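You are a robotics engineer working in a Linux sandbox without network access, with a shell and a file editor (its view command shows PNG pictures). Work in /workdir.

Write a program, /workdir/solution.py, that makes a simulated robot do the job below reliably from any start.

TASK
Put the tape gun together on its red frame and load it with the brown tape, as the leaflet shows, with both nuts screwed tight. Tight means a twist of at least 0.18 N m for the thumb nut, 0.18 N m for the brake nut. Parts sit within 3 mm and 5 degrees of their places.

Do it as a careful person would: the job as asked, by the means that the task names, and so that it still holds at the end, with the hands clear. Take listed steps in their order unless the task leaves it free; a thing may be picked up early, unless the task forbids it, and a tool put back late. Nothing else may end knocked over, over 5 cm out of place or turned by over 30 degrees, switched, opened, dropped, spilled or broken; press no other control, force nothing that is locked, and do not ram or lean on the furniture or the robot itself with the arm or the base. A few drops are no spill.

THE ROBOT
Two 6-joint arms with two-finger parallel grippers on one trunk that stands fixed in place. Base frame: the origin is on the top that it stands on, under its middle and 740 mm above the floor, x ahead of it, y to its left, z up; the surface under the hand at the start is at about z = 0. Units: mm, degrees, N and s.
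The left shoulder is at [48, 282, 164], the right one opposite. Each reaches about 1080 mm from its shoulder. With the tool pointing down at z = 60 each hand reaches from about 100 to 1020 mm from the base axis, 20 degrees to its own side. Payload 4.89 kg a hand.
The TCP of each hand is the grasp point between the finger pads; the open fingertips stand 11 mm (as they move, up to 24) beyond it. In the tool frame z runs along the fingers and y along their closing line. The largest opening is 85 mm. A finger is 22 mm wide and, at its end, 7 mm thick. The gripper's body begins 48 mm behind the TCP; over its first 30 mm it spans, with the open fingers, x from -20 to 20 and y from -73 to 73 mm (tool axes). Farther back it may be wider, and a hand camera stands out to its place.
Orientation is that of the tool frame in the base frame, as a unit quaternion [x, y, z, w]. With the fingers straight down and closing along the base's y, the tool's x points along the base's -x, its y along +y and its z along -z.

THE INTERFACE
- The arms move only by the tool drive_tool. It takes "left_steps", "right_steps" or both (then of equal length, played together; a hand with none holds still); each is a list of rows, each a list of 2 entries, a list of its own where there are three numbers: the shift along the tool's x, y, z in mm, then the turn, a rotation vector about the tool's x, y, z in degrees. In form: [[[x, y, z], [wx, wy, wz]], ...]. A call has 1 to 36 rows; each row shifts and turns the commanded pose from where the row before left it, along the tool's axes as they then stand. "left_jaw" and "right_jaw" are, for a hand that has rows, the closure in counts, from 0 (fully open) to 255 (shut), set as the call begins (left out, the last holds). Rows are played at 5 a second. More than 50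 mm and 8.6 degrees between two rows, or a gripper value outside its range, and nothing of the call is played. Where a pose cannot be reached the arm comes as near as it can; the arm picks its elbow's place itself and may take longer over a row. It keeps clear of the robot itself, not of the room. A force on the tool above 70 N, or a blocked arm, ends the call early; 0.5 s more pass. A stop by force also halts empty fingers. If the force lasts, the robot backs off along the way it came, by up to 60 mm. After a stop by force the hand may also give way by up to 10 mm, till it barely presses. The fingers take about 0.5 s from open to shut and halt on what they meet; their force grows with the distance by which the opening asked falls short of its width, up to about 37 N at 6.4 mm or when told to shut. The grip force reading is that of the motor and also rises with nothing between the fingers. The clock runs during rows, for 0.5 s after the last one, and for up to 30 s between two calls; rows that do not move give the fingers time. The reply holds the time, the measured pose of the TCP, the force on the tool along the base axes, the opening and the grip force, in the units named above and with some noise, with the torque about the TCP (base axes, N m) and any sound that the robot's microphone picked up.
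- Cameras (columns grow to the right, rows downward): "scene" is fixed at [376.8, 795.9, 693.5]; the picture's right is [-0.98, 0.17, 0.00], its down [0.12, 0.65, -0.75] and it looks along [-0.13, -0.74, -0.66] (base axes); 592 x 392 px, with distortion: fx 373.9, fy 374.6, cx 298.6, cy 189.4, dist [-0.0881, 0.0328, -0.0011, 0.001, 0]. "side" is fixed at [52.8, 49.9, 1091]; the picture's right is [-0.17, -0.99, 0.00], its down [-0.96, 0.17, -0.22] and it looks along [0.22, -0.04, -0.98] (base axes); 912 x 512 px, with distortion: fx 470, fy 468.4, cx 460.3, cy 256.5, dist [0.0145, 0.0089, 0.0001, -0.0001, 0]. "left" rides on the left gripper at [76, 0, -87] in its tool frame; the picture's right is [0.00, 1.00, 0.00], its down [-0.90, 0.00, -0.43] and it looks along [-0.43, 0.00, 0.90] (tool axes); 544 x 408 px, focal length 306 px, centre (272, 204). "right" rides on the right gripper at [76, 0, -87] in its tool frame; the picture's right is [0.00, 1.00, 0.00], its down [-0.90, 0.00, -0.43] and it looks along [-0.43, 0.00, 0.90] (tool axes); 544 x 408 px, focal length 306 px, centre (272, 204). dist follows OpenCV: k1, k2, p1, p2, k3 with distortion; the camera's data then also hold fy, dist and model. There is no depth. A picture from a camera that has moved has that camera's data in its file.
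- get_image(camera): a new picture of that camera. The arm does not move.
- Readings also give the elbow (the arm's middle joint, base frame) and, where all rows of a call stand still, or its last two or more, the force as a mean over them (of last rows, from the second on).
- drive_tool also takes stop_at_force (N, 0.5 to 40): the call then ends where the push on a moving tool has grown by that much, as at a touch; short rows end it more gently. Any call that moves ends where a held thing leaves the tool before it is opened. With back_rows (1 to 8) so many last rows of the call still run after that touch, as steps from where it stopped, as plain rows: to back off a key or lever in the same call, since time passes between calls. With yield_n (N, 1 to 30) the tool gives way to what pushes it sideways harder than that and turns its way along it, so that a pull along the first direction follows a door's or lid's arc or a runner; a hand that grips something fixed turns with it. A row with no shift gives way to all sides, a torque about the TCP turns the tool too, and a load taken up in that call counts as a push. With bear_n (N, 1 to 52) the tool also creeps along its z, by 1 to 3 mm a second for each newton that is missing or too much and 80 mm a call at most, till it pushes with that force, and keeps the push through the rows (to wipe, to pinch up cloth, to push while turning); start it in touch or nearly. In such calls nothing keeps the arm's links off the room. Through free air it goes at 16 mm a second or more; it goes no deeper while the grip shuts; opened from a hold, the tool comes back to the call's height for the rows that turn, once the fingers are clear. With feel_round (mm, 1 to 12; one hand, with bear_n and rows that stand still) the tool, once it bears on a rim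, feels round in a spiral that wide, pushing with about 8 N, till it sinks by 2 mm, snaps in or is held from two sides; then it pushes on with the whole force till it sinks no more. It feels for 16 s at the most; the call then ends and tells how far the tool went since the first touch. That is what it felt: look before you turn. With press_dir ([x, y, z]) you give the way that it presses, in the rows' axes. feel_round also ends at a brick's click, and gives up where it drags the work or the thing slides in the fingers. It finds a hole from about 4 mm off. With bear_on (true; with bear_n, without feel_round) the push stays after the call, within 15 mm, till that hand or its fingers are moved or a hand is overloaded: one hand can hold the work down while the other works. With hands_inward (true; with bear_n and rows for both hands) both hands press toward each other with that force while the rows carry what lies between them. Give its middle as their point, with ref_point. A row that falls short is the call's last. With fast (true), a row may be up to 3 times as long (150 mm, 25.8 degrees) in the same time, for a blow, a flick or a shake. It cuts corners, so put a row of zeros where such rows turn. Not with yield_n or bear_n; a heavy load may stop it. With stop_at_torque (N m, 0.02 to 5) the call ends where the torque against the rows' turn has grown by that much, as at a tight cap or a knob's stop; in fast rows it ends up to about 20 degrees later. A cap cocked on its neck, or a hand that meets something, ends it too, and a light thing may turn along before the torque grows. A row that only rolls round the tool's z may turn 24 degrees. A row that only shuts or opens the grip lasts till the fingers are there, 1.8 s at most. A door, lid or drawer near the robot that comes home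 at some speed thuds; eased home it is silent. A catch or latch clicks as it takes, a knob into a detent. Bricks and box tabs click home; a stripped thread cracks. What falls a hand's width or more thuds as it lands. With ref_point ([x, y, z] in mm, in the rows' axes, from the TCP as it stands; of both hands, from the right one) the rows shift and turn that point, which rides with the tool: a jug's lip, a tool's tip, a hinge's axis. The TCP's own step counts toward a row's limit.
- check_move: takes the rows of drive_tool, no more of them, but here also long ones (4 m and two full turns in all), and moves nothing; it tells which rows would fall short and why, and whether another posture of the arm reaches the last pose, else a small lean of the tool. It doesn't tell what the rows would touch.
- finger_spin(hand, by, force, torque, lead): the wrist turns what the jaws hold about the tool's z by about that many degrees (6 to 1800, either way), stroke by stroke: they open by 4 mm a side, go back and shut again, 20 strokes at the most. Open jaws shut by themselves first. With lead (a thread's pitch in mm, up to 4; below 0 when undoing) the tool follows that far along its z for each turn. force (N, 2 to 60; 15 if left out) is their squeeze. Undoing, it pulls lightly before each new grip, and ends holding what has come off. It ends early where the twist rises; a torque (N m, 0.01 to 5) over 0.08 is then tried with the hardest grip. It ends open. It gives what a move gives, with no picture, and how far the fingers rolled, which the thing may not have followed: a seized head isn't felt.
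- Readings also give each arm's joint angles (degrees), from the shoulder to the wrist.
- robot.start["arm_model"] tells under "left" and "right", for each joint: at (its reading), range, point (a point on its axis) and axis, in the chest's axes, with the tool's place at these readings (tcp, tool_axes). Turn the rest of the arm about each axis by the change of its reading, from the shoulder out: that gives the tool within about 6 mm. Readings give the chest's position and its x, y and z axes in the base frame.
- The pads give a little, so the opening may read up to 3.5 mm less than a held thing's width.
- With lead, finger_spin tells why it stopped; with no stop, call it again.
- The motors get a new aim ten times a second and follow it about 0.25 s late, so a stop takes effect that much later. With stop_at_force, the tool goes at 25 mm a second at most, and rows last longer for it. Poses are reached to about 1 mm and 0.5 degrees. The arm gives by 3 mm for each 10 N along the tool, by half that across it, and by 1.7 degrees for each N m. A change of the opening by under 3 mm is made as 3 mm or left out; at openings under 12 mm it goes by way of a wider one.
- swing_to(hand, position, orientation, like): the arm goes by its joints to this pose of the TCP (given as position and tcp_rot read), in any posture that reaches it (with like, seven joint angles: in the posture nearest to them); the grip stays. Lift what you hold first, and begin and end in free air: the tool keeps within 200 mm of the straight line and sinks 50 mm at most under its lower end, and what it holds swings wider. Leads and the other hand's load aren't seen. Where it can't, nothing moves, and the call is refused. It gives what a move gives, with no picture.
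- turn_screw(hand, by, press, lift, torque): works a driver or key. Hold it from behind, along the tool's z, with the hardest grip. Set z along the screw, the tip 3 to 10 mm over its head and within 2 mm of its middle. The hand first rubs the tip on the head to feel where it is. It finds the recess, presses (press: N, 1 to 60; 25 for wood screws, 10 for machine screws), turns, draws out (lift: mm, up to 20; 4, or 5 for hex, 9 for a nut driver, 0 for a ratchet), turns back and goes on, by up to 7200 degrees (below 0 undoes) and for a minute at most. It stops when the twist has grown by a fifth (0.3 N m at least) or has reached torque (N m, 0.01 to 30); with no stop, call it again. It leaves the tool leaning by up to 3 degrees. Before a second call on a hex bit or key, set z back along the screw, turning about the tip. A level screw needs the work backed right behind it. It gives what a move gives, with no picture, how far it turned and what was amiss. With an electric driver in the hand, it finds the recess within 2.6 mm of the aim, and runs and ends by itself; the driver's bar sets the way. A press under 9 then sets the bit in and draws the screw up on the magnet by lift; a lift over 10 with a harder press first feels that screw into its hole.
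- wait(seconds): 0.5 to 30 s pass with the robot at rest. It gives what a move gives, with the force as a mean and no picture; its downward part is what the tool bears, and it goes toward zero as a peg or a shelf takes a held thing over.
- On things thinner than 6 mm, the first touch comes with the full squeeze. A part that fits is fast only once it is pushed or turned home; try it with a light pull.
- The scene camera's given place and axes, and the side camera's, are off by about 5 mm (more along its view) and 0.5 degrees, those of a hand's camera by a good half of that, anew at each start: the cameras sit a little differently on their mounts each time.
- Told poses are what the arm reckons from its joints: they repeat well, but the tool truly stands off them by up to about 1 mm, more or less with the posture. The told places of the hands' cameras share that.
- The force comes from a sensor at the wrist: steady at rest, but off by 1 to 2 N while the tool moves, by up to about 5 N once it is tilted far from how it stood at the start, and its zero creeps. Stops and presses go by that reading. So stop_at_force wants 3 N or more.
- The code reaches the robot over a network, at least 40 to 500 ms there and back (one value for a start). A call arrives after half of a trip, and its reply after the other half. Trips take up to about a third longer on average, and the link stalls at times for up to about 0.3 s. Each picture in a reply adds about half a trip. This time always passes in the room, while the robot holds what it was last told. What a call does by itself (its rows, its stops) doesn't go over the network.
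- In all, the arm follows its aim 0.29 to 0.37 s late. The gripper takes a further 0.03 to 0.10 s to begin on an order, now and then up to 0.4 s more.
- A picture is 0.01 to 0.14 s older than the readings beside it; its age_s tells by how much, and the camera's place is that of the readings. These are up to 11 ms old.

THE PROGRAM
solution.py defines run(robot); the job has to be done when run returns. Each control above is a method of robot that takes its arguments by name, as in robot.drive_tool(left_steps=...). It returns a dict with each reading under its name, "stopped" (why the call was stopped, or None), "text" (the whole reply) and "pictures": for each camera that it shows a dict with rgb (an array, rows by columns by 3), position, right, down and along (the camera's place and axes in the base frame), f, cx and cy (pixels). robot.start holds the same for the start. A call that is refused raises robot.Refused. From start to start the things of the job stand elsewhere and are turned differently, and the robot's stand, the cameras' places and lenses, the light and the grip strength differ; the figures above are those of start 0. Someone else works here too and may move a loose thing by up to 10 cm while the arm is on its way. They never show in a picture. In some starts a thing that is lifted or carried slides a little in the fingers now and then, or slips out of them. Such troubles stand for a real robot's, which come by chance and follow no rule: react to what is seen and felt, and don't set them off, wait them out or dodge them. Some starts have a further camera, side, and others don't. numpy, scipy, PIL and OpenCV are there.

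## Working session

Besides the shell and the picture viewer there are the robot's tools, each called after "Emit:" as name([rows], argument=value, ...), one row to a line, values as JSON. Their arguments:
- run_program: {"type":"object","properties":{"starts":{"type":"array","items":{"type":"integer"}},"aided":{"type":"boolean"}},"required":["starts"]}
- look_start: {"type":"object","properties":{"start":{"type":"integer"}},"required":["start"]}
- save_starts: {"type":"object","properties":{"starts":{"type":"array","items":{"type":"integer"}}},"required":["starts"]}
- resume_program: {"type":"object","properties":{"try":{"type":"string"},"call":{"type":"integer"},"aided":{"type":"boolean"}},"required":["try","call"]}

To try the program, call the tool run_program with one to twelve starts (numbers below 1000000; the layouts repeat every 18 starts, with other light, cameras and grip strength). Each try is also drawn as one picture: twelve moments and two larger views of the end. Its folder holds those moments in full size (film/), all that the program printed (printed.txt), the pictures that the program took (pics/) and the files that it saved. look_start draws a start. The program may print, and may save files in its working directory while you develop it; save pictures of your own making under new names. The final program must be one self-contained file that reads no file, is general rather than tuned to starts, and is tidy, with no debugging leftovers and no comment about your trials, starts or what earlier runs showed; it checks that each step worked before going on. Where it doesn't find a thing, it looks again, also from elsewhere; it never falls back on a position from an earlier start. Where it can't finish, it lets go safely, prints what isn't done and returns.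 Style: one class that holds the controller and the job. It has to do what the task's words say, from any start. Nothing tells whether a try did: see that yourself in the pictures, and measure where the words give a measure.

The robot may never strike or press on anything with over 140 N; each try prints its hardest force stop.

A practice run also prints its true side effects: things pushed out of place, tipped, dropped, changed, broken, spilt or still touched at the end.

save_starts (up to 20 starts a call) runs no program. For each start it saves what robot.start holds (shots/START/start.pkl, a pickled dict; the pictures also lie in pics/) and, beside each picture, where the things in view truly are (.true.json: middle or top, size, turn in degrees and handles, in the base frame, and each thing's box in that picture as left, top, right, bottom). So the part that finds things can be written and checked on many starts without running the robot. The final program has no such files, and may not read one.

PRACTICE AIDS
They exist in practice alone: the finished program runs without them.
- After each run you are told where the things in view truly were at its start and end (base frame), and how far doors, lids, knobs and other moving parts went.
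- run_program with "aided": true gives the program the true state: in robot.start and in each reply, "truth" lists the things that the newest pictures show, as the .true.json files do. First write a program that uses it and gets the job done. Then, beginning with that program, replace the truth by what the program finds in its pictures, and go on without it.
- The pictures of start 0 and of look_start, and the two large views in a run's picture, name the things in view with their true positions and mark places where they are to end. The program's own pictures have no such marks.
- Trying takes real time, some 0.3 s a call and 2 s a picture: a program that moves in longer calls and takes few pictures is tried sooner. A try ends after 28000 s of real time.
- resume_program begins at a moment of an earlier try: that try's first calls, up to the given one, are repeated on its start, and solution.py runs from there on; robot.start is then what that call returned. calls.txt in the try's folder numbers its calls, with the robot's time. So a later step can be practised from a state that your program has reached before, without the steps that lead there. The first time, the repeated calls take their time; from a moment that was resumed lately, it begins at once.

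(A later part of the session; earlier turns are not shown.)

```bash
cd /workdir; python3 -c "
import pickle, json, glob
import numpy as np
for i in range(18):
    s=pickle.load(open(f'shots/{i}/start.pkl','rb'))
    print('==',i, list(s['pictures']), s['left_position'], s['right_position'], s['chest position'], s['left_tcp_rot'], s['right_tcp_rot'],s['left_joint angles'],s['right_joint angles'])
    print('   bases',s['arm_model']['left']['point'][0],s['arm_model']['right']['point'][0])
    for c,p in s['pictures'].items(): print('    ',c,p['position'],p['along'],p['f'],p['rgb'].shape)
    th={}
    for f in glob.glob(f'shots/{i}/pics/*.true.json'):
        for t in json.load(open(f))['things']: th[t['name']]=t
    for n in sorted(th): t=th[n]; print('  ',n,t['centre'],t['size'],t['yaw'],t['tilt'])
"; python3 -c "import cv2,scipy,numpy,PIL;print(cv2.__version__,scipy.__version__,numpy.__version__,PIL.__version__)"; python3 -c "import matplotlib"; python3 -c "import torch"; python3 -c "import sklearn"; which gcc g++
```

```text
== 0 ['scene', 'right', 'left', 'side'] [558.4, 243.5, 338.9] [576.5, -262.4, 294.4] [-0.0, -0.1, 164.0] [0.0, 1.0, 0.0, 0.0] [0.0, 1.0, 0.0, 0.0] [4.8, 2.6, 0.0, 88.5, 91.1, 90.0, 4.8] [2.6, 4.7, 0.0, 92.8, 97.5, 90.0, 2.6]
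   bases [60.0, 420.0, 0.0] [60.0, -420.0, 0.0]
     scene [376.8 795.9 693.5] [-0.1303 -0.7372 -0.6629] 373.9 (392, 592, 3)
     right [ 499.6 -261.8  380.9] [ 4.289e-01  3.000e-04 -9.033e-01] 306.5 (408, 544, 3)
     left [483.1 243.2 425.7] [ 4.297e-01  1.000e-04 -9.030e-01] 306.5 (408, 544, 3)
     side [  52.8   49.9 1091. ] [ 0.2159 -0.0377 -0.9757] 470.0 (512, 912, 3)
   brake disc [228.0, -349.0, 5.0] [32.0, 32.0, 10.0] -93.0 0
   brake nut [323.0, -376.0, 8.0] [36.0, 36.0, 16.0] 48.0 0
   cheek bar [416.0, 241.0, 14.0] [123.0, 28.0, 4.0] -71.0 0
   leaflet [578.0, 8.0, 133.0] [420.0, 193.0, 265.0] -89.0 0
   parcel tape [340.0, -230.0, 24.0] [98.0, 98.0, 48.0] 1.0 0
   pistol grip [438.0, 417.0, 22.0] [62.0, 133.0, 44.0] -104.0 0
   pressure roller [285.0, 187.0, 26.0] [28.0, 28.0, 51.0] 101.0 0
   rib rest [416.0, 241.0, 6.0] [50.0, 82.0, 12.0] 19.0 0
   tape gun frame [381.0, 2.0, 52.0] [155.0, 119.0, 80.0] -90.0 0
   tape hub [207.0, 96.0, 26.0] [84.0, 84.0, 52.0] -15.0 0
   thumb nut [225.0, -199.0, 8.0] [28.0, 28.0, 16.0] -59.0 0
   wiper flap [187.0, 236.0, 26.0] [18.0, 60.0, 51.0] -56.0 0
== 1 ['scene', 'right', 'left', 'side'] [549.8, 112.0, 339.7] [631.2, -442.1, 262.9] [0.1, -0.2, 164.0] [0.0, 1.0, 0.0, 0.0] [-0.001, 1.0, 0.0, 0.0] [18.8, 9.6, 0.0, 80.6, 90.2, 90.0, 18.8] [-15.8, 9.7, 0.0, 91.8, 101.5, 90.0, -15.8]
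   bases [60.0, 420.0, 0.0] [60.0, -420.0, 0.0]
     scene [ 347.   694.5 1331.2] [-0.0898 -0.4715 -0.8773] 495.6 (392, 592, 3)
     right [ 555.5 -441.6  349.3] [ 0.4304 -0.0011 -0.9027] 306.5 (408, 544, 3)
     left [473.3 111.4 426.7] [ 0.4306 -0.0012 -0.9025] 306.5 (408, 544, 3)
     side [  -8.2  207.3 1161.9] [ 0.2702 -0.3435 -0.8994] 565.2 (512, 912, 3)
   brake disc [68.0, -177.0, 5.0] [32.0, 32.0, 10.0] 121.0 0
   brake nut [368.0, -323.0, 8.0] [36.0, 36.0, 16.0] 45.0 0
   cheek bar [360.0, 126.0, 14.0] [123.0, 28.0, 4.0] -98.0 0
   leaflet [630.0, -58.0, 133.0] [420.0, 193.0, 265.0] -88.0 0
   parcel tape [495.0, -507.0, 24.0] [98.0, 98.0, 48.0] 41.0 0
   pistol grip [371.0, 304.0, 22.0] [62.0, 133.0, 44.0] -145.0 0
   pressure roller [280.0, 169.0, 26.0] [28.0, 28.0, 51.0] 158.0 0
   rib rest [360.0, 126.0, 6.0] [50.0, 82.0, 12.0] -8.0 0
   tape gun frame [431.0, -98.0, 52.0] [155.0, 119.0, 80.0] -90.0 0
   tape hub [199.0, -130.0, 26.0] [84.0, 84.0, 52.0] 107.0 0
   thumb nut [299.0, 79.0, 8.0] [28.0, 28.0, 16.0] 174.0 0
   wiper flap [115.0, -16.0, 26.0] [18.0, 60.0, 51.0] -61.0 0
== 2 ['scene', 'right', 'left', 'side'] [643.8, 422.1, 310.4] [560.8, -27.3, 253.2] [0.0, -0.0, 164.0] [0.0, 1.0, 0.0, 0.0] [0.0, 1.0, 0.0, 0.001] [-13.5, 10.5, 0.0, 83.9, 94.3, 90.0, -13.5] [25.9, 18.7, 0.0, 81.8, 100.6, 90.0, 26.0]
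   bases [60.0, 420.0, 0.0] [60.0, -420.0, 0.0]
     scene [415.5 899.6 655.9] [-0.0825 -0.7922 -0.6046] 452.4 (392, 592, 3)
     right [485.4 -27.3 339.7] [ 0.4321  0.0015 -0.9019] 306.5 (408, 544, 3)
     left [566.4 421.8 397.6] [ 0.4312  0.0012 -0.9023] 306.5 (408, 544, 3)
     side [ -34.1 -365.9 1403.7] [ 0.1955  0.322  -0.9263] 515.2 (512, 912, 3)
   brake disc [281.0, 40.0, 5.0] [32.0, 32.0, 10.0] -99.0 0
   brake nut [204.0, 44.0, 8.0] [36.0, 36.0, 16.0] 173.0 0
   cheek bar [437.0, 250.0, 14.0] [123.0, 28.0, 4.0] -86.0 0
   leaflet [629.0, 82.0, 133.0] [420.0, 193.0, 265.0] -87.0 0
   parcel tape [355.0, -161.0, 24.0] [98.0, 98.0, 48.0] 131.0 0
   pistol grip [241.0, 338.0, 22.0] [62.0, 133.0, 44.0] -171.0 0
   pressure roller [319.0, 448.0, 26.0] [28.0, 28.0, 51.0] -126.0 0
   rib rest [437.0, 250.0, 6.0] [50.0, 82.0, 12.0] 4.0 0
   tape gun frame [431.0, 52.0, 52.0] [155.0, 119.0, 80.0] -90.0 0
   tape hub [175.0, -301.0, 26.0] [84.0, 84.0, 52.0] 58.0 0
   thumb nut [257.0, 219.0, 8.0] [28.0, 28.0, 16.0] 67.0 0
   wiper flap [380.0, 291.0, 26.0] [18.0, 60.0, 51.0] 178.0 0
== 3 ['scene', 'right', 'left', 'side'] [536.6, 164.6, 291.3] [502.3, -249.8, 340.3] [-0.1, -0.1, 163.9] [0.0, 1.0, 0.0, 0.0] [0.0, 1.0, 0.0, 0.0] [13.8, 4.7, 0.0, 93.2, 98.0, 90.0, 13.8] [4.6, -5.0, 0.0, 95.8, 90.8, 90.0, 4.6]
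   bases [60.0, 420.0, 0.0] [60.0, -420.0, 0.0]
     scene [200.7 804.7 777.1] [ 0.1357 -0.705  -0.6961] 495.6 (392, 592, 3)
     right [ 426.3 -250.6  426.7] [ 4.297e-01  2.000e-04 -9.030e-01] 306.5 (408, 544, 3)
     left [459.5 165.3 378.5] [ 4.303e-01 -6.000e-04 -9.027e-01] 306.5 (408, 544, 3)
     side [ -30.3  101.5 1180.2] [ 0.279  -0.1348 -0.9508] 578.3 (512, 912, 3)
   brake disc [108.0, -266.0, 5.0] [32.0, 32.0, 10.0] -142.0 0
   brake nut [455.0, -306.0, 8.0] [36.0, 36.0, 16.0] 123.0 0
   cheek bar [397.0, 157.0, 14.0] [123.0, 28.0, 4.0] -104.0 0
   leaflet [632.0, 2.0, 133.0] [420.0, 193.0, 265.0] -90.0 0
   parcel tape [566.0, -418.0, 24.0] [98.0, 98.0, 48.0] 156.0 0
   pistol grip [431.0, 321.0, 22.0] [62.0, 133.0, 44.0] 115.0 0
   pressure roller [299.0, -77.0, 26.0] [28.0, 28.0, 51.0] -105.0 0
   rib rest [397.0, 157.0, 6.0] [50.0, 82.0, 12.0] -14.0 0
   tape gun frame [431.0, -48.0, 52.0] [155.0, 119.0, 80.0] -90.0 0
   tape hub [158.0, 7.0, 26.0] [84.0, 84.0, 52.0] 124.0 0
   thumb nut [476.0, 111.0, 8.0] [28.0, 28.0, 16.0] 54.0 0
   wiper flap [302.0, 194.0, 26.0] [18.0, 60.0, 51.0] -23.0 0
== 4 ['scene', 'right', 'left', 'side'] [557.3, 62.3, 283.5] [576.4, -462.3, 286.4] [-0.0, -0.0, 163.8] [-0.001, 1.0, 0.0, 0.0] [0.0, 1.0, 0.0, 0.001] [23.1, 14.8, 0.0, 82.4, 97.2, 89.9, 23.2] [-19.7, 1.7, 0.0, 97.2, 99.0, 90.0, -19.7]
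   bases [60.0, 420.0, 0.0] [60.0, -420.0, 0.0]
     scene [-96.1   3.2 840.3] [ 0.444   0.0221 -0.8957] 271.1 (392, 592, 3)
     right [ 499.9 -461.3  372.6] [ 4.310e-01  1.000e-04 -9.023e-01] 306.5 (408, 544, 3)
     left [481.4  61.1 370.3] [ 4.292e-01  2.000e-04 -9.032e-01] 306.5 (408, 544, 3)
     side [ 184.7 -192.3 1165.5] [ 0.1009  0.1914 -0.9763] 474.8 (512, 912, 3)
   brake disc [270.0, -366.0, 5.0] [32.0, 32.0, 10.0] 164.0 0
   brake nut [233.0, -438.0, 8.0] [36.0, 36.0, 16.0] -1.0 0
   cheek bar [396.0, 114.0, 14.0] [123.0, 28.0, 4.0] -62.0 0
   leaflet [576.0, -45.0, 133.0] [420.0, 193.0, 265.0] -90.0 0
   parcel tape [383.0, -404.0, 24.0] [98.0, 98.0, 48.0] -136.0 0
   pistol grip [437.0, 362.0, 22.0] [62.0, 133.0, 44.0] -67.0 0
   pressure roller [227.0, -157.0, 26.0] [28.0, 28.0, 51.0] 28.0 0
   rib rest [396.0, 114.0, 6.0] [50.0, 82.0, 12.0] 28.0 0
   tape gun frame [381.0, -98.0, 52.0] [155.0, 119.0, 80.0] -90.0 0
   tape hub [187.0, -52.0, 26.0] [84.0, 84.0, 52.0] 107.0 0
   thumb nut [161.0, 202.0, 8.0] [28.0, 28.0, 16.0] -19.0 0
   wiper flap [220.0, 87.0, 26.0] [18.0, 60.0, 51.0] 58.0 0
== 5 ['scene', 'right', 'left', 'side'] [521.3, 207.4, 303.6] [568.9, -281.0, 307.4] [0.1, -0.2, 164.1] [0.0, 1.0, 0.0, 0.0] [0.0, 1.0, 0.0, 0.0] [9.4, 0.1, 0.0, 96.3, 96.3, 90.0, 9.4] [0.6, 2.7, 0.0, 93.0, 95.7, 90.0, 0.6]
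   bases [60.0, 420.0, 0.0] [60.0, -420.0, 0.0]
     scene [ 205.2  -80.4 1051. ] [ 0.1415  0.0907 -0.9858] 380.5 (392, 592, 3)
     right [ 492.  -281.6  394.1] [ 4.308e-01  2.000e-04 -9.025e-01] 306.5 (408, 544, 3)
     left [445.1 208.2 390.3] [ 4.302e-01  8.000e-04 -9.027e-01] 306.5 (408, 544, 3)
     side [ 88.7 808.2 443.7] [ 0.312  -0.866  -0.3907] 595.4 (512, 912, 3)
   brake disc [460.0, -227.0, 5.0] [32.0, 32.0, 10.0] 34.0 0
   brake nut [371.0, -199.0, 8.0] [36.0, 36.0, 16.0] 82.0 0
   cheek bar [330.0, 189.0, 14.0] [123.0, 28.0, 4.0] -92.0 0
   leaflet [634.0, 77.0, 133.0] [420.0, 193.0, 265.0] -92.0 0
   parcel tape [265.0, -300.0, 24.0] [98.0, 98.0, 48.0] -22.0 0
   pistol grip [344.0, 314.0, 22.0] [62.0, 133.0, 44.0] -76.0 0
   pressure roller [170.0, 132.0, 26.0] [28.0, 28.0, 51.0] 19.0 0
   rib rest [330.0, 189.0, 6.0] [50.0, 82.0, 12.0] -2.0 0
   tape gun frame [431.0, -48.0, 52.0] [155.0, 119.0, 80.0] -90.0 0
   tape hub [229.0, -40.0, 26.0] [84.0, 84.0, 52.0] -162.0 0
   thumb nut [158.0, 325.0, 8.0] [28.0, 28.0, 16.0] 70.0 0
   wiper flap [252.0, 137.0, 26.0] [18.0, 60.0, 51.0] -101.0 0
== 6 ['scene', 'right', 'left', 'side'] [474.3, -23.3, 299.0] [398.8, -513.0, 259.8] [0.1, 0.0, 164.2] [0.0, 1.0, 0.0, 0.0] [-0.001, 1.0, -0.001, 0.0] [34.2, 13.8, 0.0, 81.4, 95.2, 90.0, 34.2] [-37.8, -22.7, 0.0, 120.6, 98.0, 90.1, -37.8]
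   bases [60.0, 420.0, 0.0] [60.0, -420.0, 0.0]
     scene [-101.9   -4.2  835.7] [ 0.3748 -0.0266 -0.9267] 249.9 (392, 592, 3)
     right [ 321.6 -513.4  346.4] [ 4.294e-01  1.000e-04 -9.031e-01] 306.5 (408, 544, 3)
     left [398.2 -22.5 385.9] [ 0.4293  0.0014 -0.9032] 306.5 (408, 544, 3)
     side [ 143.8  118.9 1095.4] [-0.0551 -0.1979 -0.9787] 601.4 (512, 912, 3)
   brake disc [334.0, -240.0, 5.0] [32.0, 32.0, 10.0] -95.0 0
   cheek bar [310.0, 139.0, 14.0] [123.0, 28.0, 4.0] -99.0 0
   leaflet [478.0, -31.0, 133.0] [420.0, 193.0, 265.0] -89.0 0
   parcel tape [397.0, -359.0, 24.0] [98.0, 98.0, 48.0] 17.0 0
   pistol grip [82.0, 230.0, 22.0] [62.0, 133.0, 44.0] 161.0 0
   pressure roller [183.0, 40.0, 26.0] [28.0, 28.0, 51.0] -18.0 0
   rib rest [310.0, 139.0, 6.0] [50.0, 82.0, 12.0] -9.0 0
   tape gun frame [281.0, -98.0, 52.0] [155.0, 119.0, 80.0] -90.0 0
   tape hub [55.0, -292.0, 26.0] [84.0, 84.0, 52.0] -53.0 0
   thumb nut [189.0, -249.0, 8.0] [28.0, 28.0, 16.0] 6.0 0
   wiper flap [175.0, 126.0, 26.0] [18.0, 60.0, 51.0] -173.0 0
== 7 ['scene', 'right', 'left', 'side'] [611.3, 187.4, 277.0] [557.7, -327.1, 350.7] [-0.0, 0.0, 163.8] [-0.001, 1.0, 0.0, 0.0] [0.0, 1.0, 0.0, 0.0] [9.9, 13.0, 0.0, 85.6, 98.6, 90.0, 10.0] [-4.8, -0.5, 0.0, 90.0, 89.5, 90.0, -4.7]
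   bases [60.0, 420.0, 0.0] [60.0, -420.0, 0.0]
     scene [304.2 790.6 800. ] [-0.0114 -0.6991 -0.7149] 360.2 (392, 592, 3)
     right [ 480.2 -326.8  437.2] [ 0.4295 -0.0013 -0.903 ] 306.5 (408, 544, 3)
     left [536.  187.9 363.8] [ 4.284e-01  3.000e-04 -9.036e-01] 306.5 (408, 544, 3)
     side [  38.  -160.5 1093.8] [ 0.2866  0.0791 -0.9548] 416.9 (512, 912, 3)
   brake disc [249.0, -353.0, 5.0] [32.0, 32.0, 10.0] 137.0 0
   brake nut [260.0, -64.0, 8.0] [36.0, 36.0, 16.0] 176.0 0
   cheek bar [415.0, 263.0, 14.0] [123.0, 28.0, 4.0] -69.0 0
   leaflet [634.0, 78.0, 133.0] [420.0, 193.0, 265.0] -91.0 0
   parcel tape [419.0, -218.0, 24.0] [98.0, 98.0, 48.0] 65.0 0
   pistol grip [255.0, 302.0, 22.0] [62.0, 133.0, 44.0] 30.0 0
   pressure roller [316.0, 470.0, 26.0] [28.0, 28.0, 51.0] 79.0 0
   rib rest [415.0, 263.0, 6.0] [50.0, 82.0, 12.0] 21.0 0
   tape gun frame [431.0, 2.0, 52.0] [155.0, 119.0, 80.0] -90.0 0
   tape hub [159.0, -154.0, 26.0] [84.0, 84.0, 52.0] 144.0 0
   thumb nut [343.0, 173.0, 8.0] [28.0, 28.0, 16.0] -44.0 0
   wiper flap [211.0, 69.0, 26.0] [18.0, 60.0, 51.0] -138.0 0
== 8 ['scene', 'right', 'left', 'side'] [531.5, 180.1, 356.4] [489.7, -273.6, 294.6] [0.1, 0.1, 164.0] [0.0, 1.0, 0.0, 0.0] [0.0, 1.0, -0.001, 0.0] [12.3, 2.7, 0.0, 85.9, 88.5, 90.0, 12.3] [1.7, -7.4, 0.0, 104.6, 97.2, 90.1, 1.7]
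   bases [60.0, 420.0, 0.0] [60.0, -420.0, 0.0]
     scene [ -80.9 -113.8 1143.4] [ 0.35    0.0411 -0.9359] 428.4 (392, 592, 3)
     right [ 414.1 -273.8  381.3] [ 4.308e-01 -6.000e-04 -9.024e-01] 306.5 (408, 544, 3)
     left [454.4 179.8 443.3] [ 4.306e-01  3.000e-04 -9.025e-01] 306.5 (408, 544, 3)
     side [ 148.9  470.  1434.5] [ 0.0468 -0.3288 -0.9432] 679.7 (512, 912, 3)
   brake disc [191.0, -62.0, 5.0] [32.0, 32.0, 10.0] -73.0 0
   brake nut [331.0, -307.0, 8.0] [36.0, 36.0, 16.0] 124.0 0
   cheek bar [460.0, 131.0, 14.0] [123.0, 28.0, 4.0] -66.0 0
   leaflet [630.0, -63.0, 133.0] [420.0, 193.0, 265.0] -90.0 0
   parcel tape [460.0, -459.0, 24.0] [98.0, 98.0, 48.0] -66.0 0
   pistol grip [395.0, 328.0, 22.0] [62.0, 133.0, 44.0] 37.0 0
   pressure roller [86.0, 27.0, 26.0] [28.0, 28.0, 51.0] -78.0 0
   rib rest [460.0, 131.0, 6.0] [50.0, 82.0, 12.0] 24.0 0
   tape gun frame [431.0, -98.0, 52.0] [155.0, 119.0, 80.0] -90.0 0
   tape hub [234.0, -272.0, 26.0] [84.0, 84.0, 52.0] 24.0 0
   thumb nut [319.0, 48.0, 8.0] [28.0, 28.0, 16.0] -173.0 0
   wiper flap [326.0, 127.0, 26.0] [18.0, 60.0, 51.0] -175.0 0
== 9 ['scene', 'right', 'left', 'side'] [560.6, 19.2, 260.5] [432.2, -358.3, 265.6] [0.0, -0.0, 164.0] [0.0, 1.0, 0.0, 0.001] [0.001, 1.0, 0.0, 0.0] [26.6, 19.2, 0.0, 80.0, 99.3, 90.0, 26.6] [-11.4, -18.5, 0.0, 117.2, 98.7, 90.0, -11.3]
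   bases [60.0, 420.0, 0.0] [60.0, -420.0, 0.0]
     scene [401.2 684.5 637.6] [-0.2932 -0.7164 -0.6331] 417.1 (392, 592, 3)
     right [ 356.4 -357.5  352.1] [ 0.4295 -0.002  -0.9031] 306.5 (408, 544, 3)
     left [484.2  18.2 347.3] [ 0.431  -0.0026 -0.9023] 306.5 (408, 544, 3)
     side [-129.9 -307.1 1368.9] [ 0.3056  0.213  -0.928 ] 679.7 (512, 912, 3)
   brake disc [308.0, -212.0, 5.0] [32.0, 32.0, 10.0] -108.0 0
   brake nut [377.0, -218.0, 8.0] [36.0, 36.0, 16.0] -137.0 0
   cheek bar [349.0, 142.0, 14.0] [123.0, 28.0, 4.0] -96.0 0
   leaflet [531.0, 11.0, 133.0] [420.0, 193.0, 265.0] -88.0 0
   parcel tape [294.0, -409.0, 24.0] [98.0, 98.0, 48.0] 146.0 0
   pistol grip [107.0, 182.0, 22.0] [62.0, 133.0, 44.0] -173.0 0
   pressure roller [333.0, 317.0, 26.0] [28.0, 28.0, 51.0] 97.0 0
   rib rest [349.0, 142.0, 6.0] [50.0, 82.0, 12.0] -6.0 0
   tape gun frame [331.0, -48.0, 52.0] [155.0, 119.0, 80.0] -90.0 0
   tape hub [207.0, -233.0, 26.0] [84.0, 84.0, 52.0] -110.0 0
   thumb nut [259.0, 224.0, 8.0] [28.0, 28.0, 16.0] 88.0 0
   wiper flap [258.0, 84.0, 26.0] [18.0, 60.0, 51.0] 98.0 0
== 10 ['scene', 'right', 'left', 'side'] [612.0, 18.4, 286.5] [508.4, -509.1, 283.9] [0.0, -0.1, 164.0] [-0.001, 1.0, 0.0, 0.0] [-0.001, 1.0, -0.001, 0.0] [24.7, 24.8, 0.0, 68.3, 93.1, 90.0, 24.8] [-28.3, -6.8, 0.0, 105.7, 98.9, 90.1, -28.4]
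   bases [60.0, 420.0, 0.0] [60.0, -420.0, 0.0]
     scene [546.7 647.  685.7] [-0.2531 -0.7091 -0.6581] 486.4 (392, 592, 3)
     right [ 431.6 -509.6  370.1] [ 4.307e-01 -1.000e-04 -9.024e-01] 306.5 (408, 544, 3)
     left [536.1  19.2 373.3] [ 4.307e-01  8.000e-04 -9.025e-01] 306.5 (408, 544, 3)
     side [ 113.3  -32.7 1078. ] [ 0.2258 -0.0526 -0.9727] 540.2 (512, 912, 3)
   brake disc [308.0, -176.0, 5.0] [32.0, 32.0, 10.0] 148.0 0
   brake nut [227.0, -417.0, 8.0] [36.0, 36.0, 16.0] -3.0 0
   cheek bar [453.0, 154.0, 14.0] [123.0, 28.0, 4.0] -79.0 0
   leaflet [632.0, 2.0, 133.0] [420.0, 193.0, 265.0] -90.0 0
   parcel tape [352.0, -420.0, 24.0] [98.0, 98.0, 48.0] -53.0 0
   pistol grip [269.0, 259.0, 22.0] [62.0, 133.0, 44.0] 7.0 0
   pressure roller [285.0, 116.0, 26.0] [28.0, 28.0, 51.0] 1.0 0
   rib rest [453.0, 154.0, 6.0] [50.0, 82.0, 12.0] 11.0 0
   tape gun frame [431.0, -48.0, 52.0] [155.0, 119.0, 80.0] -90.0 0
   tape hub [584.0, -280.0, 26.0] [84.0, 84.0, 52.0] 87.0 0
   thumb nut [244.0, -65.0, 8.0] [28.0, 28.0, 16.0] -34.0 0
   wiper flap [269.0, 28.0, 26.0] [18.0, 60.0, 51.0] 47.0 0
== 11 ['scene', 'right', 'left', 'side'] [510.6, 231.8, 354.8] [492.6, -266.9, 310.8] [0.0, 0.0, 163.9] [-0.001, 1.0, 0.0, -0.001] [0.0, 1.0, 0.001, 0.0] [6.7, -2.9, 0.0, 91.6, 88.6, 90.0, 6.8] [2.5, -7.0, 0.0, 101.8, 94.8, 89.9, 2.4]
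   bases [60.0, 420.0, 0.0] [60.0, -420.0, 0.0]
     scene [ -30.5 -205.5 1128. ] [ 0.3134  0.1506 -0.9376] 385.8 (392, 592, 3)
     right [ 416.  -268.1  397.1] [ 0.4294  0.0026 -0.9031] 306.5 (408, 544, 3)
     left [434.3 232.7 442.2] [ 0.4277  0.0017 -0.9039] 306.5 (408, 544, 3)
     side [ 541.5 -220.4 1462.3] [-0.1654  0.1534 -0.9742] 605.9 (512, 912, 3)
   brake disc [208.0, -286.0, 5.0] [32.0, 32.0, 10.0] 131.0 0
   brake nut [337.0, -241.0, 8.0] [36.0, 36.0, 16.0] -98.0 0
   cheek bar [367.0, 141.0, 14.0] [123.0, 28.0, 4.0] -62.0 0
   leaflet [582.0, 2.0, 133.0] [420.0, 193.0, 265.0] -90.0 0
   parcel tape [437.0, -380.0, 24.0] [98.0, 98.0, 48.0] 119.0 0
   pistol grip [328.0, 341.0, 22.0] [62.0, 133.0, 44.0] -69.0 0
   pressure roller [67.0, 274.0, 26.0] [28.0, 28.0, 51.0] 115.0 0
   rib rest [367.0, 141.0, 6.0] [50.0, 82.0, 12.0] 28.0 0
   tape gun frame [381.0, -48.0, 52.0] [155.0, 119.0, 80.0] -90.0 0
   tape hub [135.0, -52.0, 26.0] [84.0, 84.0, 52.0] -163.0 0
   thumb nut [273.0, -167.0, 8.0] [28.0, 28.0, 16.0] 120.0 0
   wiper flap [276.0, 212.0, 26.0] [18.0, 60.0, 51.0] 127.0 0
== 12 ['scene', 'right', 'left', 'side'] [609.6, 309.5, 319.7] [523.9, -200.6, 353.8] [-0.0, 0.2, 163.8] [0.0, 1.0, 0.0, 0.0] [0.0, 1.0, 0.0, 0.0] [-2.5, 7.2, 0.0, 86.3, 93.5, 90.0, -2.4] [10.2, 0.5, 0.0, 88.5, 89.0, 90.0, 10.2]
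   bases [60.0, 420.0, 0.0] [60.0, -420.0, 0.0]
     scene [ 347.8 1155.8  894.5] [ 0.0489 -0.7746 -0.6306] 495.6 (392, 592, 3)
     right [ 447.1 -201.2  440.5] [ 4.307e-01  2.000e-04 -9.025e-01] 306.5 (408, 544, 3)
     left [533.4 310.4 406.4] [ 4.312e-01  4.000e-04 -9.023e-01] 306.5 (408, 544, 3)
     side [  -2.5   88.6 1103.5] [ 0.3059 -0.0231 -0.9518] 566.7 (512, 912, 3)
   brake disc [508.0, -145.0, 5.0] [32.0, 32.0, 10.0] 68.0 0
   brake nut [212.0, -359.0, 8.0] [36.0, 36.0, 16.0] -95.0 0
   cheek bar [467.0, 257.0, 14.0] [123.0, 28.0, 4.0] -99.0 0
   leaflet [640.0, 113.0, 133.0] [420.0, 193.0, 265.0] -89.0 0
   parcel tape [514.0, -288.0, 24.0] [98.0, 98.0, 48.0] -78.0 0
   pistol grip [474.0, 415.0, 22.0] [62.0, 133.0, 44.0] -13.0 0
   pressure roller [279.0, 134.0, 26.0] [28.0, 28.0, 51.0] -72.0 0
   rib rest [467.0, 257.0, 6.0] [50.0, 82.0, 12.0] -9.0 0
   tape gun frame [431.0, 2.0, 52.0] [155.0, 119.0, 80.0] -90.0 0
   tape hub [208.0, -149.0, 26.0] [84.0, 84.0, 52.0] 58.0 0
   thumb nut [263.0, -49.0, 8.0] [28.0, 28.0, 16.0] 79.0 0
   wiper flap [348.0, 240.0, 26.0] [18.0, 60.0, 51.0] -148.0 0
== 13 ['scene', 'right', 'left', 'side'] [530.2, 183.0, 314.6] [468.9, -308.6, 278.7] [0.1, -0.1, 163.9] [0.0, 1.0, 0.0, 0.0] [0.0, 1.0, 0.0, 0.0] [12.0, 2.5, 0.0, 92.2, 94.7, 90.0, 12.1] [-3.2, -11.6, 0.0, 110.4, 98.8, 90.0, -3.2]
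   bases [60.0, 420.0, 0.0] [60.0, -420.0, 0.0]
     scene [-96.    7.9 840.7] [ 0.4466  0.0559 -0.893 ] 328.1 (392, 592, 3)
     right [ 393.  -308.2  364.9] [ 4.317e-01  5.000e-04 -9.021e-01] 306.5 (408, 544, 3)
     left [453.4 182.2 401.3] [ 4.312e-01  8.000e-04 -9.022e-01] 306.5 (408, 544, 3)
     side [  77.1  107.5 1149.1] [ 0.1479 -0.0412 -0.9881] 504.7 (512, 912, 3)
   brake disc [303.0, -255.0, 5.0] [32.0, 32.0, 10.0] 98.0 0
   brake nut [529.0, -283.0, 8.0] [36.0, 36.0, 16.0] -105.0 0
   cheek bar [287.0, 126.0, 14.0] [123.0, 28.0, 4.0] -117.0 0
   leaflet [583.0, 81.0, 133.0] [420.0, 193.0, 265.0] -91.0 0
   parcel tape [205.0, -229.0, 24.0] [98.0, 98.0, 48.0] -15.0 0
   pistol grip [234.0, 351.0, 22.0] [62.0, 133.0, 44.0] -139.0 0
   pressure roller [330.0, 221.0, 26.0] [28.0, 28.0, 51.0] -24.0 0
   rib rest [287.0, 126.0, 6.0] [50.0, 82.0, 12.0] -27.0 0
   tape gun frame [381.0, -48.0, 52.0] [155.0, 119.0, 80.0] -90.0 0
   tape hub [226.0, -76.0, 26.0] [84.0, 84.0, 52.0] -99.0 0
   thumb nut [217.0, 7.0, 8.0] [28.0, 28.0, 16.0] 159.0 0
   wiper flap [125.0, 110.0, 26.0] [18.0, 60.0, 51.0] -47.0 0
== 14 ['scene', 'right', 'left', 'side'] [643.6, 70.9, 261.1] [445.3, -341.1, 300.7] [-0.1, -0.2, 164.0] [0.0, 1.0, 0.0, 0.0] [0.0, 1.0, 0.001, 0.001] [19.5, 24.7, 0.0, 72.2, 96.9, 90.0, 19.6] [-8.4, -16.6, 0.0, 110.8, 94.2, 89.9, -8.4]
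   bases [60.0, 420.0, 0.0] [60.0, -420.0, 0.0]
     scene [266.6 816.2 650.8] [ 0.0078 -0.7872 -0.6167] 419.0 (392, 592, 3)
     right [ 369.8 -341.3  387.4] [ 4.328e-01  7.000e-04 -9.014e-01] 306.5 (408, 544, 3)
     left [566.6  70.1 348. ] [ 4.319e-01 -6.000e-04 -9.019e-01] 306.5 (408, 544, 3)
     side [  95.7   33.3 1130.8] [ 0.1378 -0.0688 -0.9881] 511.9 (512, 912, 3)
   brake disc [203.0, -372.0, 5.0] [32.0, 32.0, 10.0] 18.0 0
   brake nut [584.0, -242.0, 8.0] [36.0, 36.0, 16.0] 56.0 0
   cheek bar [428.0, 210.0, 14.0] [123.0, 28.0, 4.0] -70.0 0
   leaflet [634.0, 41.0, 133.0] [420.0, 193.0, 265.0] -87.0 0
   parcel tape [398.0, -407.0, 24.0] [98.0, 98.0, 48.0] -41.0 0
   pistol grip [304.0, 384.0, 22.0] [62.0, 133.0, 44.0] 80.0 0
   pressure roller [250.0, 87.0, 26.0] [28.0, 28.0, 51.0] 100.0 0
   rib rest [428.0, 210.0, 6.0] [50.0, 82.0, 12.0] 20.0 0
   tape gun frame [431.0, 2.0, 52.0] [155.0, 119.0, 80.0] -90.0 0
   tape hub [283.0, -232.0, 26.0] [84.0, 84.0, 52.0] 1.0 0
   thumb nut [189.0, -42.0, 8.0] [28.0, 28.0, 16.0] 115.0 0
   wiper flap [128.0, 30.0, 26.0] [18.0, 60.0, 51.0] 83.0 0
== 15 ['scene', 'right', 'left', 'side'] [557.3, 64.2, 311.7] [533.3, -417.5, 255.9] [0.2, -0.1, 164.0] [0.0, 1.0, 0.0, -0.001] [0.0, 1.0, 0.0, 0.0] [22.9, 14.4, 0.0, 78.9, 93.1, 89.9, 22.9] [-16.1, -3.7, 0.0, 107.0, 103.2, 90.0, -16.1]
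   bases [60.0, 420.0, 0.0] [60.0, -420.0, 0.0]
     scene [ 24.8 786.8 725.2] [ 0.2355 -0.7151 -0.6582] 475.2 (392, 592, 3)
     right [ 457.3 -418.4  342.3] [ 4.295e-01  7.000e-04 -9.031e-01] 306.5 (408, 544, 3)
     left [480.6  65.5 398.6] [ 4.288e-01  3.000e-04 -9.034e-01] 306.5 (408, 544, 3)
     side [  44.2   51.8 1158.5] [ 0.2202 -0.0516 -0.9741] 475.5 (512, 912, 3)
   brake disc [412.0, -458.0, 5.0] [32.0, 32.0, 10.0] -48.0 0
   brake nut [438.0, -216.0, 8.0] [36.0, 36.0, 16.0] 126.0 0
   cheek bar [421.0, 159.0, 14.0] [123.0, 28.0, 4.0] -67.0 0
   leaflet [637.0, -6.0, 133.0] [420.0, 193.0, 265.0] -91.0 0
   parcel tape [498.0, -349.0, 24.0] [98.0, 98.0, 48.0] -35.0 0
   pistol grip [478.0, 392.0, 22.0] [62.0, 133.0, 44.0] 74.0 0
   pressure roller [277.0, 260.0, 26.0] [28.0, 28.0, 51.0] -149.0 0
   rib rest [421.0, 159.0, 6.0] [50.0, 82.0, 12.0] 23.0 0
   tape gun frame [431.0, -48.0, 52.0] [155.0, 119.0, 80.0] -90.0 0
   tape hub [299.0, -297.0, 26.0] [84.0, 84.0, 52.0] 129.0 0
   thumb nut [129.0, 153.0, 8.0] [28.0, 28.0, 16.0] -103.0 0
   wiper flap [133.0, 22.0, 26.0] [18.0, 60.0, 51.0] -23.0 0
== 16 ['scene', 'right', 'left', 'side'] [536.9, 162.9, 308.4] [559.9, -342.1, 341.9] [0.1, 0.0, 164.0] [0.0, 1.0, 0.0, 0.0] [-0.001, 1.0, 0.0, 0.0] [14.0, 4.7, 0.0, 90.8, 95.5, 90.0, 14.0] [-6.5, -0.6, 0.0, 91.3, 90.8, 90.0, -6.6]
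   bases [60.0, 420.0, 0.0] [60.0, -420.0, 0.0]
     scene [256.4 754.3 638.8] [-0.0607 -0.8251 -0.5618] 452.2 (392, 592, 3)
     right [ 483.2 -343.3  428.2] [ 4.306e-01  1.000e-04 -9.026e-01] 306.5 (408, 544, 3)
     left [460.5 164.4 395.2] [ 4.307e-01 -4.000e-04 -9.025e-01] 306.5 (408, 544, 3)
     side [-218.7 -122.9 1395.7] [ 0.3261  0.0657 -0.943 ] 656.7 (512, 912, 3)
   brake disc [197.0, -67.0, 5.0] [32.0, 32.0, 10.0] -99.0 0
   brake nut [116.0, -117.0, 8.0] [36.0, 36.0, 16.0] -158.0 0
   cheek bar [311.0, 125.0, 14.0] [123.0, 28.0, 4.0] -85.0 0
   leaflet [525.0, -71.0, 133.0] [420.0, 193.0, 265.0] -90.0 0
   parcel tape [393.0, -381.0, 24.0] [98.0, 98.0, 48.0] 143.0 0
   pistol grip [150.0, 265.0, 22.0] [62.0, 133.0, 44.0] -145.0 0
   pressure roller [376.0, 248.0, 26.0] [28.0, 28.0, 51.0] 118.0 0
   rib rest [311.0, 125.0, 6.0] [50.0, 82.0, 12.0] 5.0 0
   tape hub [110.0, -250.0, 26.0] [84.0, 84.0, 52.0] -98.0 0
   thumb nut [160.0, 27.0, 8.0] [28.0, 28.0, 16.0] -173.0 0
   wiper flap [376.0, 32.0, 26.0] [18.0, 60.0, 51.0] -84.0 0
== 17 ['scene', 'right', 'left', 'side'] [560.1, 29.9, 258.2] [484.2, -409.7, 306.2] [-0.0, -0.1, 163.9] [0.0, 1.0, 0.0, 0.0] [-0.001, 1.0, -0.001, 0.0] [25.8, 18.3, 0.0, 81.5, 99.8, 90.0, 25.7] [-17.0, -12.0, 0.0, 106.6, 94.6, 90.1, -17.0]
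   bases [60.0, 420.0, 0.0] [60.0, -420.0, 0.0]
     scene [3.0000e-01 3.0000e+00 1.1063e+03] [ 0.2142 -0.125  -0.9688] 319.5 (392, 592, 3)
     right [ 408.8 -409.2  392.8] [ 4.300e-01  9.000e-04 -9.028e-01] 306.5 (408, 544, 3)
     left [483.3  29.1 345. ] [ 0.4295  0.0015 -0.9031] 306.5 (408, 544, 3)
     side [ 583.  -319.9 1452.6] [-0.2257  0.1513 -0.9624] 575.9 (512, 912, 3)
   brake disc [288.0, -131.0, 5.0] [32.0, 32.0, 10.0] -2.0 0
   brake nut [236.0, -298.0, 8.0] [36.0, 36.0, 16.0] 63.0 0
   cheek bar [429.0, 156.0, 14.0] [123.0, 28.0, 4.0] -90.0 0
   leaflet [638.0, -29.0, 133.0] [420.0, 193.0, 265.0] -91.0 0
   parcel tape [503.0, -326.0, 24.0] [98.0, 98.0, 48.0] -33.0 0
   pistol grip [204.0, 230.0, 22.0] [62.0, 133.0, 44.0] -7.0 0
   pressure roller [218.0, -51.0, 26.0] [28.0, 28.0, 51.0] 134.0 0
   rib rest [429.0, 156.0, 6.0] [50.0, 82.0, 12.0] 0.0 0
   tape gun frame [431.0, -98.0, 52.0] [155.0, 119.0, 80.0] -90.0 0
   tape hub [448.0, -533.0, 26.0] [84.0, 84.0, 52.0] -163.0 0
   thumb nut [494.0, 145.0, 8.0] [28.0, 28.0, 16.0] -25.0 0
   wiper flap [289.0, 71.0, 26.0] [18.0, 60.0, 51.0] -16.0 0
4.12.0 1.16.1 2.3.5 12.3.0Traceback (most recent call last):
  File "<string>", line 1, in <module>
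    import matplotlib
ModuleNotFoundError: No module named 'matplotlib'
Traceback (most recent call last):
  File "<string>", line 1, in <module>
    import torch
ModuleNotFoundError: No module named 'torch'
Traceback (most recent call last):
  File "<string>", line 1, in <module>
    import sklearn
ModuleNotFoundError: No module named 'sklearn'
which: no gcc in (/usr/local/sbin:/usr/local/bin:/usr/sbin:/usr/bin:/sbin:/bin)
which: no g++ in (/usr/local/sbin:/usr/local/bin:/usr/sbin:/usr/bin:/sbin:/bin)
```

```bash
mkdir -p /workdir/dev; cd /workdir; cat > dev/base.py <<'EOF'
import numpy as np, cv2, pickle
from scipy.spatial.transform import Rotation as Rot

def down(yaw=0.0, pitch=0.0):
    """tool pointing down, yawed about base z; pitch>0 swings the fingers toward +x (before yaw)"""
    return Rot.from_euler('z', yaw, degrees=True) * Rot.from_euler('y', -pitch, degrees=True) * Rot.from_quat([0,1,0,0])

class Dev:
    def __init__(s, robot):
        s.r = robot; s.last = robot.start; s.n = 0
    def pose(s, h):
        return np.array(s.last[h+'_position'], float), Rot.from_quat(s.last[h+'_tcp_rot'])
    def call(s, name, **k):
        s.last = getattr(s.r, name)(**k); return s.last
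    def rows(s, p0, R0, p1, R1, step=45., astep=8.):
        rv = (R0.inv()*R1).as_rotvec(degrees=True)
        n = max(1, int(np.ceil(max(np.linalg.norm(p1-p0)/step, np.linalg.norm(rv)/astep))))
        out=[]; R=R0; d=(p1-p0)/n; dR=Rot.from_rotvec(rv/n, degrees=True)
        for i in range(n):
            out.append([R.inv().apply(d).tolist(), (rv/n).tolist()]); R=R*dR
        return out
    def move(s, h, p, R=None, jaw=None, step=45., still=0, **k):
        p0,R0 = s.pose(h); p=np.array(p,float); R = R0 if R is None else R
        rows = s.rows(p0,R0,p,R,step)+[[[0,0,0],[0,0,0]]]*still
        while rows:
            a={h+'_steps':rows[:36]}; rows=rows[36:]
            if jaw is not None: a[h+'_jaw']=int(jaw)
            r=s.call('drive_tool', **a, **k)
            if r['stopped']: print('stopped', r['stopped']); break
        p1,R1=s.pose(h)
        print(h,'->',p.round(1),'err',(p1-p).round(2), round(np.degrees((R1.inv()*R).magnitude()),2),'F',r[h+'_force'],'w',r[h+'_grip_width'],'t',r['time'], list(r['pictures']), r[h+'_joint angles'])
        return r
    def snap(s, cam, name):
        r=s.call('get_image', camera=cam); p=r['pictures'][cam]
        d=dict(p); d['pose']={h:(r[h+'_position'], r[h+'_tcp_rot']) for h in ('left','right')}; d['truth']=r.get('truth')
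        pickle.dump(d, open(f'snap_{name}.pkl','wb'))
        return p
    def look(s, h, target, dist, yaw=0, pitch=0):
        R=down(yaw,pitch); al=R.apply([-0.43,0,0.903]); c=np.array(target)-al*dist
        return s.move(h, c-R.apply([76,0,-87]), R)
EOF
cat > dev/e1.py <<'EOF'
def run(robot):
    d=Dev(robot)
    print(robot.start.get('truth'))
    d.move('right',[450,-400,330])
    d.move('left',[400,243,339])
    n=np.array([-0.81,0,0.59])
    k=0
    for z in (200,120,60):
        for y in (150,55,-45,-140):
            x=481+z*193/265
            r=d.look('left',[x,y,z],190 if z>70 else 200,0,28 if z>70 else 15)
            if k==0: print(r['text'])
            d.snap('left',f'leaf{k}'); k+=1
EOF
cat dev/base.py dev/e1.py > solution.py
```

```text
(no output)
```

Emit:
run_program(starts=[0], aided=true)

```text
start 0: the program crashed; ended at 6 s after 4 calls; force stops 0; side effects: none; picture: runs/002_start0/film.png
truly, at the start (base frame, mm): wiper flap middle [187.0, 236.0, 26.0], turned -56.0 degrees; pressure roller middle [285.0, 187.0, 26.0], turned 101.0 degrees; pistol grip middle [438.0, 417.0, 22.0], turned -104.0 degrees; cheek bar middle [416.0, 241.0, 14.0], turned -71.0 degrees; tape hub middle [207.0, 96.0, 26.0], turned -15.0 degrees; parcel tape middle [340.0, -230.0, 24.0], turned 1.0 degrees; brake disc middle [228.0, -349.0, 5.0], turned -93.0 degrees; thumb nut middle [225.0, -199.0, 8.0], turned -59.0 degrees; brake nut middle [323.0, -376.0, 8.0], turned 48.0 degrees; leaflet middle [578.0, 8.0, 133.0], turned -89.0 degrees; rib rest middle [416.0, 241.0, 6.0], turned 19.0 degrees; tape gun frame middle [381.0, 2.0, 52.0], turned -90.0 degrees
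truly, at the end (base frame, mm): wiper flap middle [187.0, 236.0, 26.0], turned -56.0 degrees; pressure roller middle [285.0, 187.0, 26.0], turned 101.0 degrees; pistol grip middle [438.0, 417.0, 22.0], turned -104.0 degrees; cheek bar middle [416.0, 241.0, 14.0], turned -71.0 degrees; tape hub middle [207.0, 96.0, 26.0], turned -15.0 degrees; parcel tape middle [340.0, -230.0, 24.0], turned 1.0 degrees; brake disc middle [228.0, -349.0, 5.0], turned -93.0 degrees; thumb nut middle [225.0, -199.0, 8.0], turned -59.0 degrees; brake nut middle [323.0, -376.0, 8.0], turned 48.0 degrees; leaflet middle [578.0, 8.0, 133.0], turned -89.0 degrees; rib rest middle [416.0, 241.0, 6.0], turned 19.0 degrees; tape gun frame middle [381.0, 2.0, 52.0], turned -90.0 degrees
 [32.0, 32.0, 10.0], 'yaw': -93.0, 'tilt': 0, 'foot_top_z': [0.0, 10.0]}, {'name': 'thumb nut', 'centre': [225.0, -199.0, 8.0], 'size': [28.0, 28.0, 16.0], 'yaw': -59.0, 'tilt': 0, 'foot_top_z': [0.0, 16.0]}, {'name': 'brake nut', 'centre': [323.0, -376.0, 8.0], 'size': [36.0, 36.0, 16.0], 'yaw': 48.0, 'tilt': 0, 'foot_top_z': [0.0, 16.0]}, {'name': 'leaflet', 'centre': [578.0, 8.0, 133.0], 'size': [420.0, 193.0, 265.0], 'yaw': -89.0, 'tilt': 0, 'foot_top_z': [0.0, 265.0]}, {'name': 'rib rest', 'centre': [416.0, 241.0, 6.0], 'size': [50.0, 82.0, 12.0], 'yaw': 19.0, 'tilt': 0, 'foot_top_z': [0.0, 12.0]}, {'name': 'tape gun frame', 'centre': [381.0, 2.0, 52.0], 'size': [155.0, 119.0, 80.0], 'yaw': -90.0, 'tilt': 0, 'foot_top_z': [12.0, 92.0]}]
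right -> [ 450. -400.  330.] err [-0.2  0.4 -0.2] 0.26 F [0.9, 0.4, 0.4] w 85.3 t 1.8 [] [-17.2, -17.2, 0.0, 107.0, 89.8, 89.8, -17.2]
left -> [400. 243. 339.] err [-0.8  0.2  0.2] 0.23 F [0.4, -0.8, 0.4] w 85.3 t 3.4 [] [7.0, -18.4, 0.0, 106.5, 88.2, 90.0, 7.1]
left -> [581.9 150.  272. ] err [ 0.28  0.4  -0.79] 0.7 F [-1.3, -0.6, -0.8] w 85.3 t 5.2 [] [17.5, 2.7, 0.0, 109.3, 138.3, 98.1, 15.9]
time: 5.2
left_position: [582.2, 150.4, 271.2]
left_tcp_rot: [-0.003, 0.972, 0.001, 0.237]
left_force: [-1.3, -0.6, -0.8]
left_wrist_torque: [0.06, -0.22, 0.04]
left_grip_width: 85.3
left_finger_force: 0.2
left_joint angles: [17.5, 2.7, 0.0, 109.3, 138.3, 98.1, 15.9]
left_elbow: [77.0, 407.0, 589.0]
right_position: [449.8, -399.7, 329.8]
right_tcp_rot: [0.0, 1.0, 0.0, 0.0]
right_force: [1.3, 0.6, 0.0]
right_wrist_torque: [-0.08, 0.2, 0.01]
right_grip_width: 85.3
right_finger_force: 0.0
right_joint angles: [-17.1, -17.1, 0.0, 106.9, 89.8, 90.0, -17.1]
right_elbow: [-58.0, -377.1, 569.8]
left joints allow a turn about the tool's z of: [190.0, -160.0]
chest position: [-0.0, -0.1, 164.0]
chest axes: [[1.0, -0.0001, 0.0], [0.0001, 1.0, 0.0], [0.0, 0.0, 1.0]]
Traceback (most recent call last):
  File "solution.py", line 53, in run
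    d.snap('left',f'leaf{k}'); k+=1
    ~~~~~~^^^^^^^^^^^^^^^^^^^
  File "solution.py", line 35, in snap
    d=dict(p); d['pose']={h:(r[h+'_position'], r[h+'_tcp_rot']) for h in ('left','right')}; d['truth']=r.get('truth')
                             ~^^^^^^^^^^^^^^^
KeyError: 'left_position'
```

```bash
cd /workdir; python3 - <<'EOF'
s=open('dev/base.py').read()
s=s.replace("r=s.call('get_image', camera=cam); p=r['pictures'][cam]","q=s.r.get_image(camera=cam); p=q['pictures'][cam]; r=s.last")
s=s.replace("d['truth']=r.get('truth')","d['truth']=q.get('truth')")
open('dev/base.py','w').write(s)
EOF
cat > dev/e1.py <<'EOF'
def run(robot):
    d=Dev(robot)
    d.move('right',[450,-400,330])
    d.move('left',[400,243,339])
    k=0
    for z in (200,125,55):
        for y in (160,58,-42,-145):
            x=481+z*193/265
            r=d.look('left',[x,y,z],170 if z>70 else 190,0,28 if z>70 else 20)
            d.snap('left',f'leaf{k}'); k+=1
    print(robot.get_image(camera='side').keys())
EOF
cat dev/base.py dev/e1.py > solution.py; ls -R runs
```

```text
runs:
002_start0

runs/002_start0:
calls.txt
film
film.png
pics
printed.txt
solution.py

runs/002_start0/film:
00_0s.png
01_0s.png
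02_0s.png
03_5s.png
04_5s.png
05_5s.png
06_5s.png
07_5s.png
08_5s.png
09_6s.png
10_6s.png
11_6s.png

runs/002_start0/pics:
000_left.json
000_left.png
000_right.json
000_right.png
000_scene.json
000_scene.png
000_side.json
000_side.png
005_left.json
005_left.png
```

Emit:
run_program(starts=[0], aided=true)

```text
start 0: the program ran to its end; ended at 27 s after 27 calls; force stops 0; side effects: none; picture: runs/003_start0/film.png
truly, at the start (base frame, mm): wiper flap middle [187.0, 236.0, 26.0], turned -56.0 degrees; pressure roller middle [285.0, 187.0, 26.0], turned 101.0 degrees; pistol grip middle [438.0, 417.0, 22.0], turned -104.0 degrees; cheek bar middle [416.0, 241.0, 14.0], turned -71.0 degrees; tape hub middle [207.0, 96.0, 26.0], turned -15.0 degrees; parcel tape middle [340.0, -230.0, 24.0], turned 1.0 degrees; brake disc middle [228.0, -349.0, 5.0], turned -93.0 degrees; thumb nut middle [225.0, -199.0, 8.0], turned -59.0 degrees; brake nut middle [323.0, -376.0, 8.0], turned 48.0 degrees; leaflet middle [578.0, 8.0, 133.0], turned -89.0 degrees; rib rest middle [416.0, 241.0, 6.0], turned 19.0 degrees; tape gun frame middle [381.0, 2.0, 52.0], turned -90.0 degrees
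truly, at the end (base frame, mm): wiper flap middle [187.0, 236.0, 26.0], turned -56.0 degrees; pressure roller middle [285.0, 187.0, 26.0], turned 101.0 degrees; pistol grip middle [438.0, 417.0, 22.0], turned -104.0 degrees; cheek bar middle [416.0, 241.0, 14.0], turned -71.0 degrees; tape hub middle [207.0, 96.0, 26.0], turned -15.0 degrees; parcel tape middle [340.0, -230.0, 24.0], turned 1.0 degrees; brake disc middle [228.0, -349.0, 5.0], turned -93.0 degrees; thumb nut middle [225.0, -199.0, 8.0], turned -59.0 degrees; brake nut middle [323.0, -376.0, 8.0], turned 48.0 degrees; leaflet middle [578.0, 8.0, 133.0], turned -89.0 degrees; tape gun frame middle [381.0, 2.0, 52.0], turned -90.0 degrees; rib rest middle [416.0, 241.0, 6.0], turned 19.0 degrees
right -> [ 450. -400.  330.] err [-0.2  0.   0.4] 0.26 F [1.0, 0.5, 0.2] w 85.3 t 1.8 [] [-17.3, -17.2, 0.0, 106.9, 89.8, 89.8, -17.3]
left -> [400. 243. 339.] err [-0.6 -0.1  0.2] 0.23 F [0.3, -0.5, 0.8] w 85.3 t 3.4 [] [7.1, -18.4, 0.0, 106.4, 88.2, 90.0, 7.1]
left -> [598.  160.  260.1] err [ 0.    1.1  -0.79] 0.47 F [-0.5, -1.2, -0.9] w 85.3 t 5.4 [] [15.8, 4.4, 0.0, 109.5, 140.7, 97.5, 14.3]
left -> [598.   58.  260.1] err [-0.4  -0.6   0.31] 0.17 F [-0.2, -1.5, -0.8] w 85.3 t 7.1 [] [26.6, 12.0, 0.0, 100.4, 137.9, 102.1, 23.8]
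left -> [598.  -42.  260.1] err [-0.1  -0.5   0.11] 0.33 F [0.0, -0.8, -1.0] w 85.3 t 8.8 [] [35.1, 20.7, 0.0, 88.4, 132.9, 105.6, 31.8]
left -> [ 598.  -145.   260.1] err [-0.6  -0.1  -0.49] 0.54 F [-0.5, -0.9, -1.1] w 85.3 t 10.5 [] [42.2, 31.2, 0.0, 72.0, 124.3, 108.5, 38.6]
left -> [543.4 160.  185.1] err [ 0.53  0.7  -1.59] 0.29 F [-0.3, -1.5, -1.0] w 85.3 t 13.4 [] [17.7, 3.9, 0.0, 123.1, 154.1, 98.0, 15.9]
left -> [543.4  58.  185.1] err [-0.07 -0.7   0.31] 0.16 F [0.0, -1.3, -2.2] w 85.3 t 15.2 [] [29.5, 11.9, 0.0, 112.8, 149.4, 103.4, 26.4]
left -> [543.4 -42.  185.1] err [-0.47 -0.1  -0.19] 0.26 F [-0.2, -1.1, -1.6] w 85.3 t 16.9 [] [38.2, 20.4, 0.0, 100.5, 143.4, 106.8, 35.0]
left -> [ 543.4 -145.   185.1] err [0.13 0.3  0.21] 0.26 F [-1.3, -1.0, -1.0] w 85.3 t 18.6 [] [45.4, 30.2, 0.0, 85.1, 135.9, 109.7, 42.0]
left -> [486.8 160.  132.5] err [ 1.82  0.6  -0.32] 0.36 F [0.8, -1.2, -0.7] w 85.3 t 21.1 [] [18.7, 3.2, 0.0, 128.6, 150.9, 96.1, 17.3]
left -> [486.8  58.  132.5] err [-0.18 -0.8  -0.02] 0.17 F [0.1, -1.3, -0.7] w 85.3 t 23.0 [] [31.0, 11.5, 0.0, 118.2, 146.9, 100.3, 29.6]
left -> [486.8 -42.  132.5] err [-0.38  0.2  -0.12] 0.25 F [-0.5, -1.2, -1.0] w 85.3 t 24.9 [] [39.8, 20.1, 0.0, 105.8, 141.4, 102.4, 37.9]
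left -> [ 486.8 -145.   132.5] err [ 0.82 -0.1   0.58] 0.23 F [-0.1, -0.4, -0.6] w 85.3 t 26.7 [] [47.0, 29.9, 0.0, 90.2, 134.2, 104.6, 45.1]
dict_keys(['stopped', 'text', 'taken', 'truth', 'pictures'])
```

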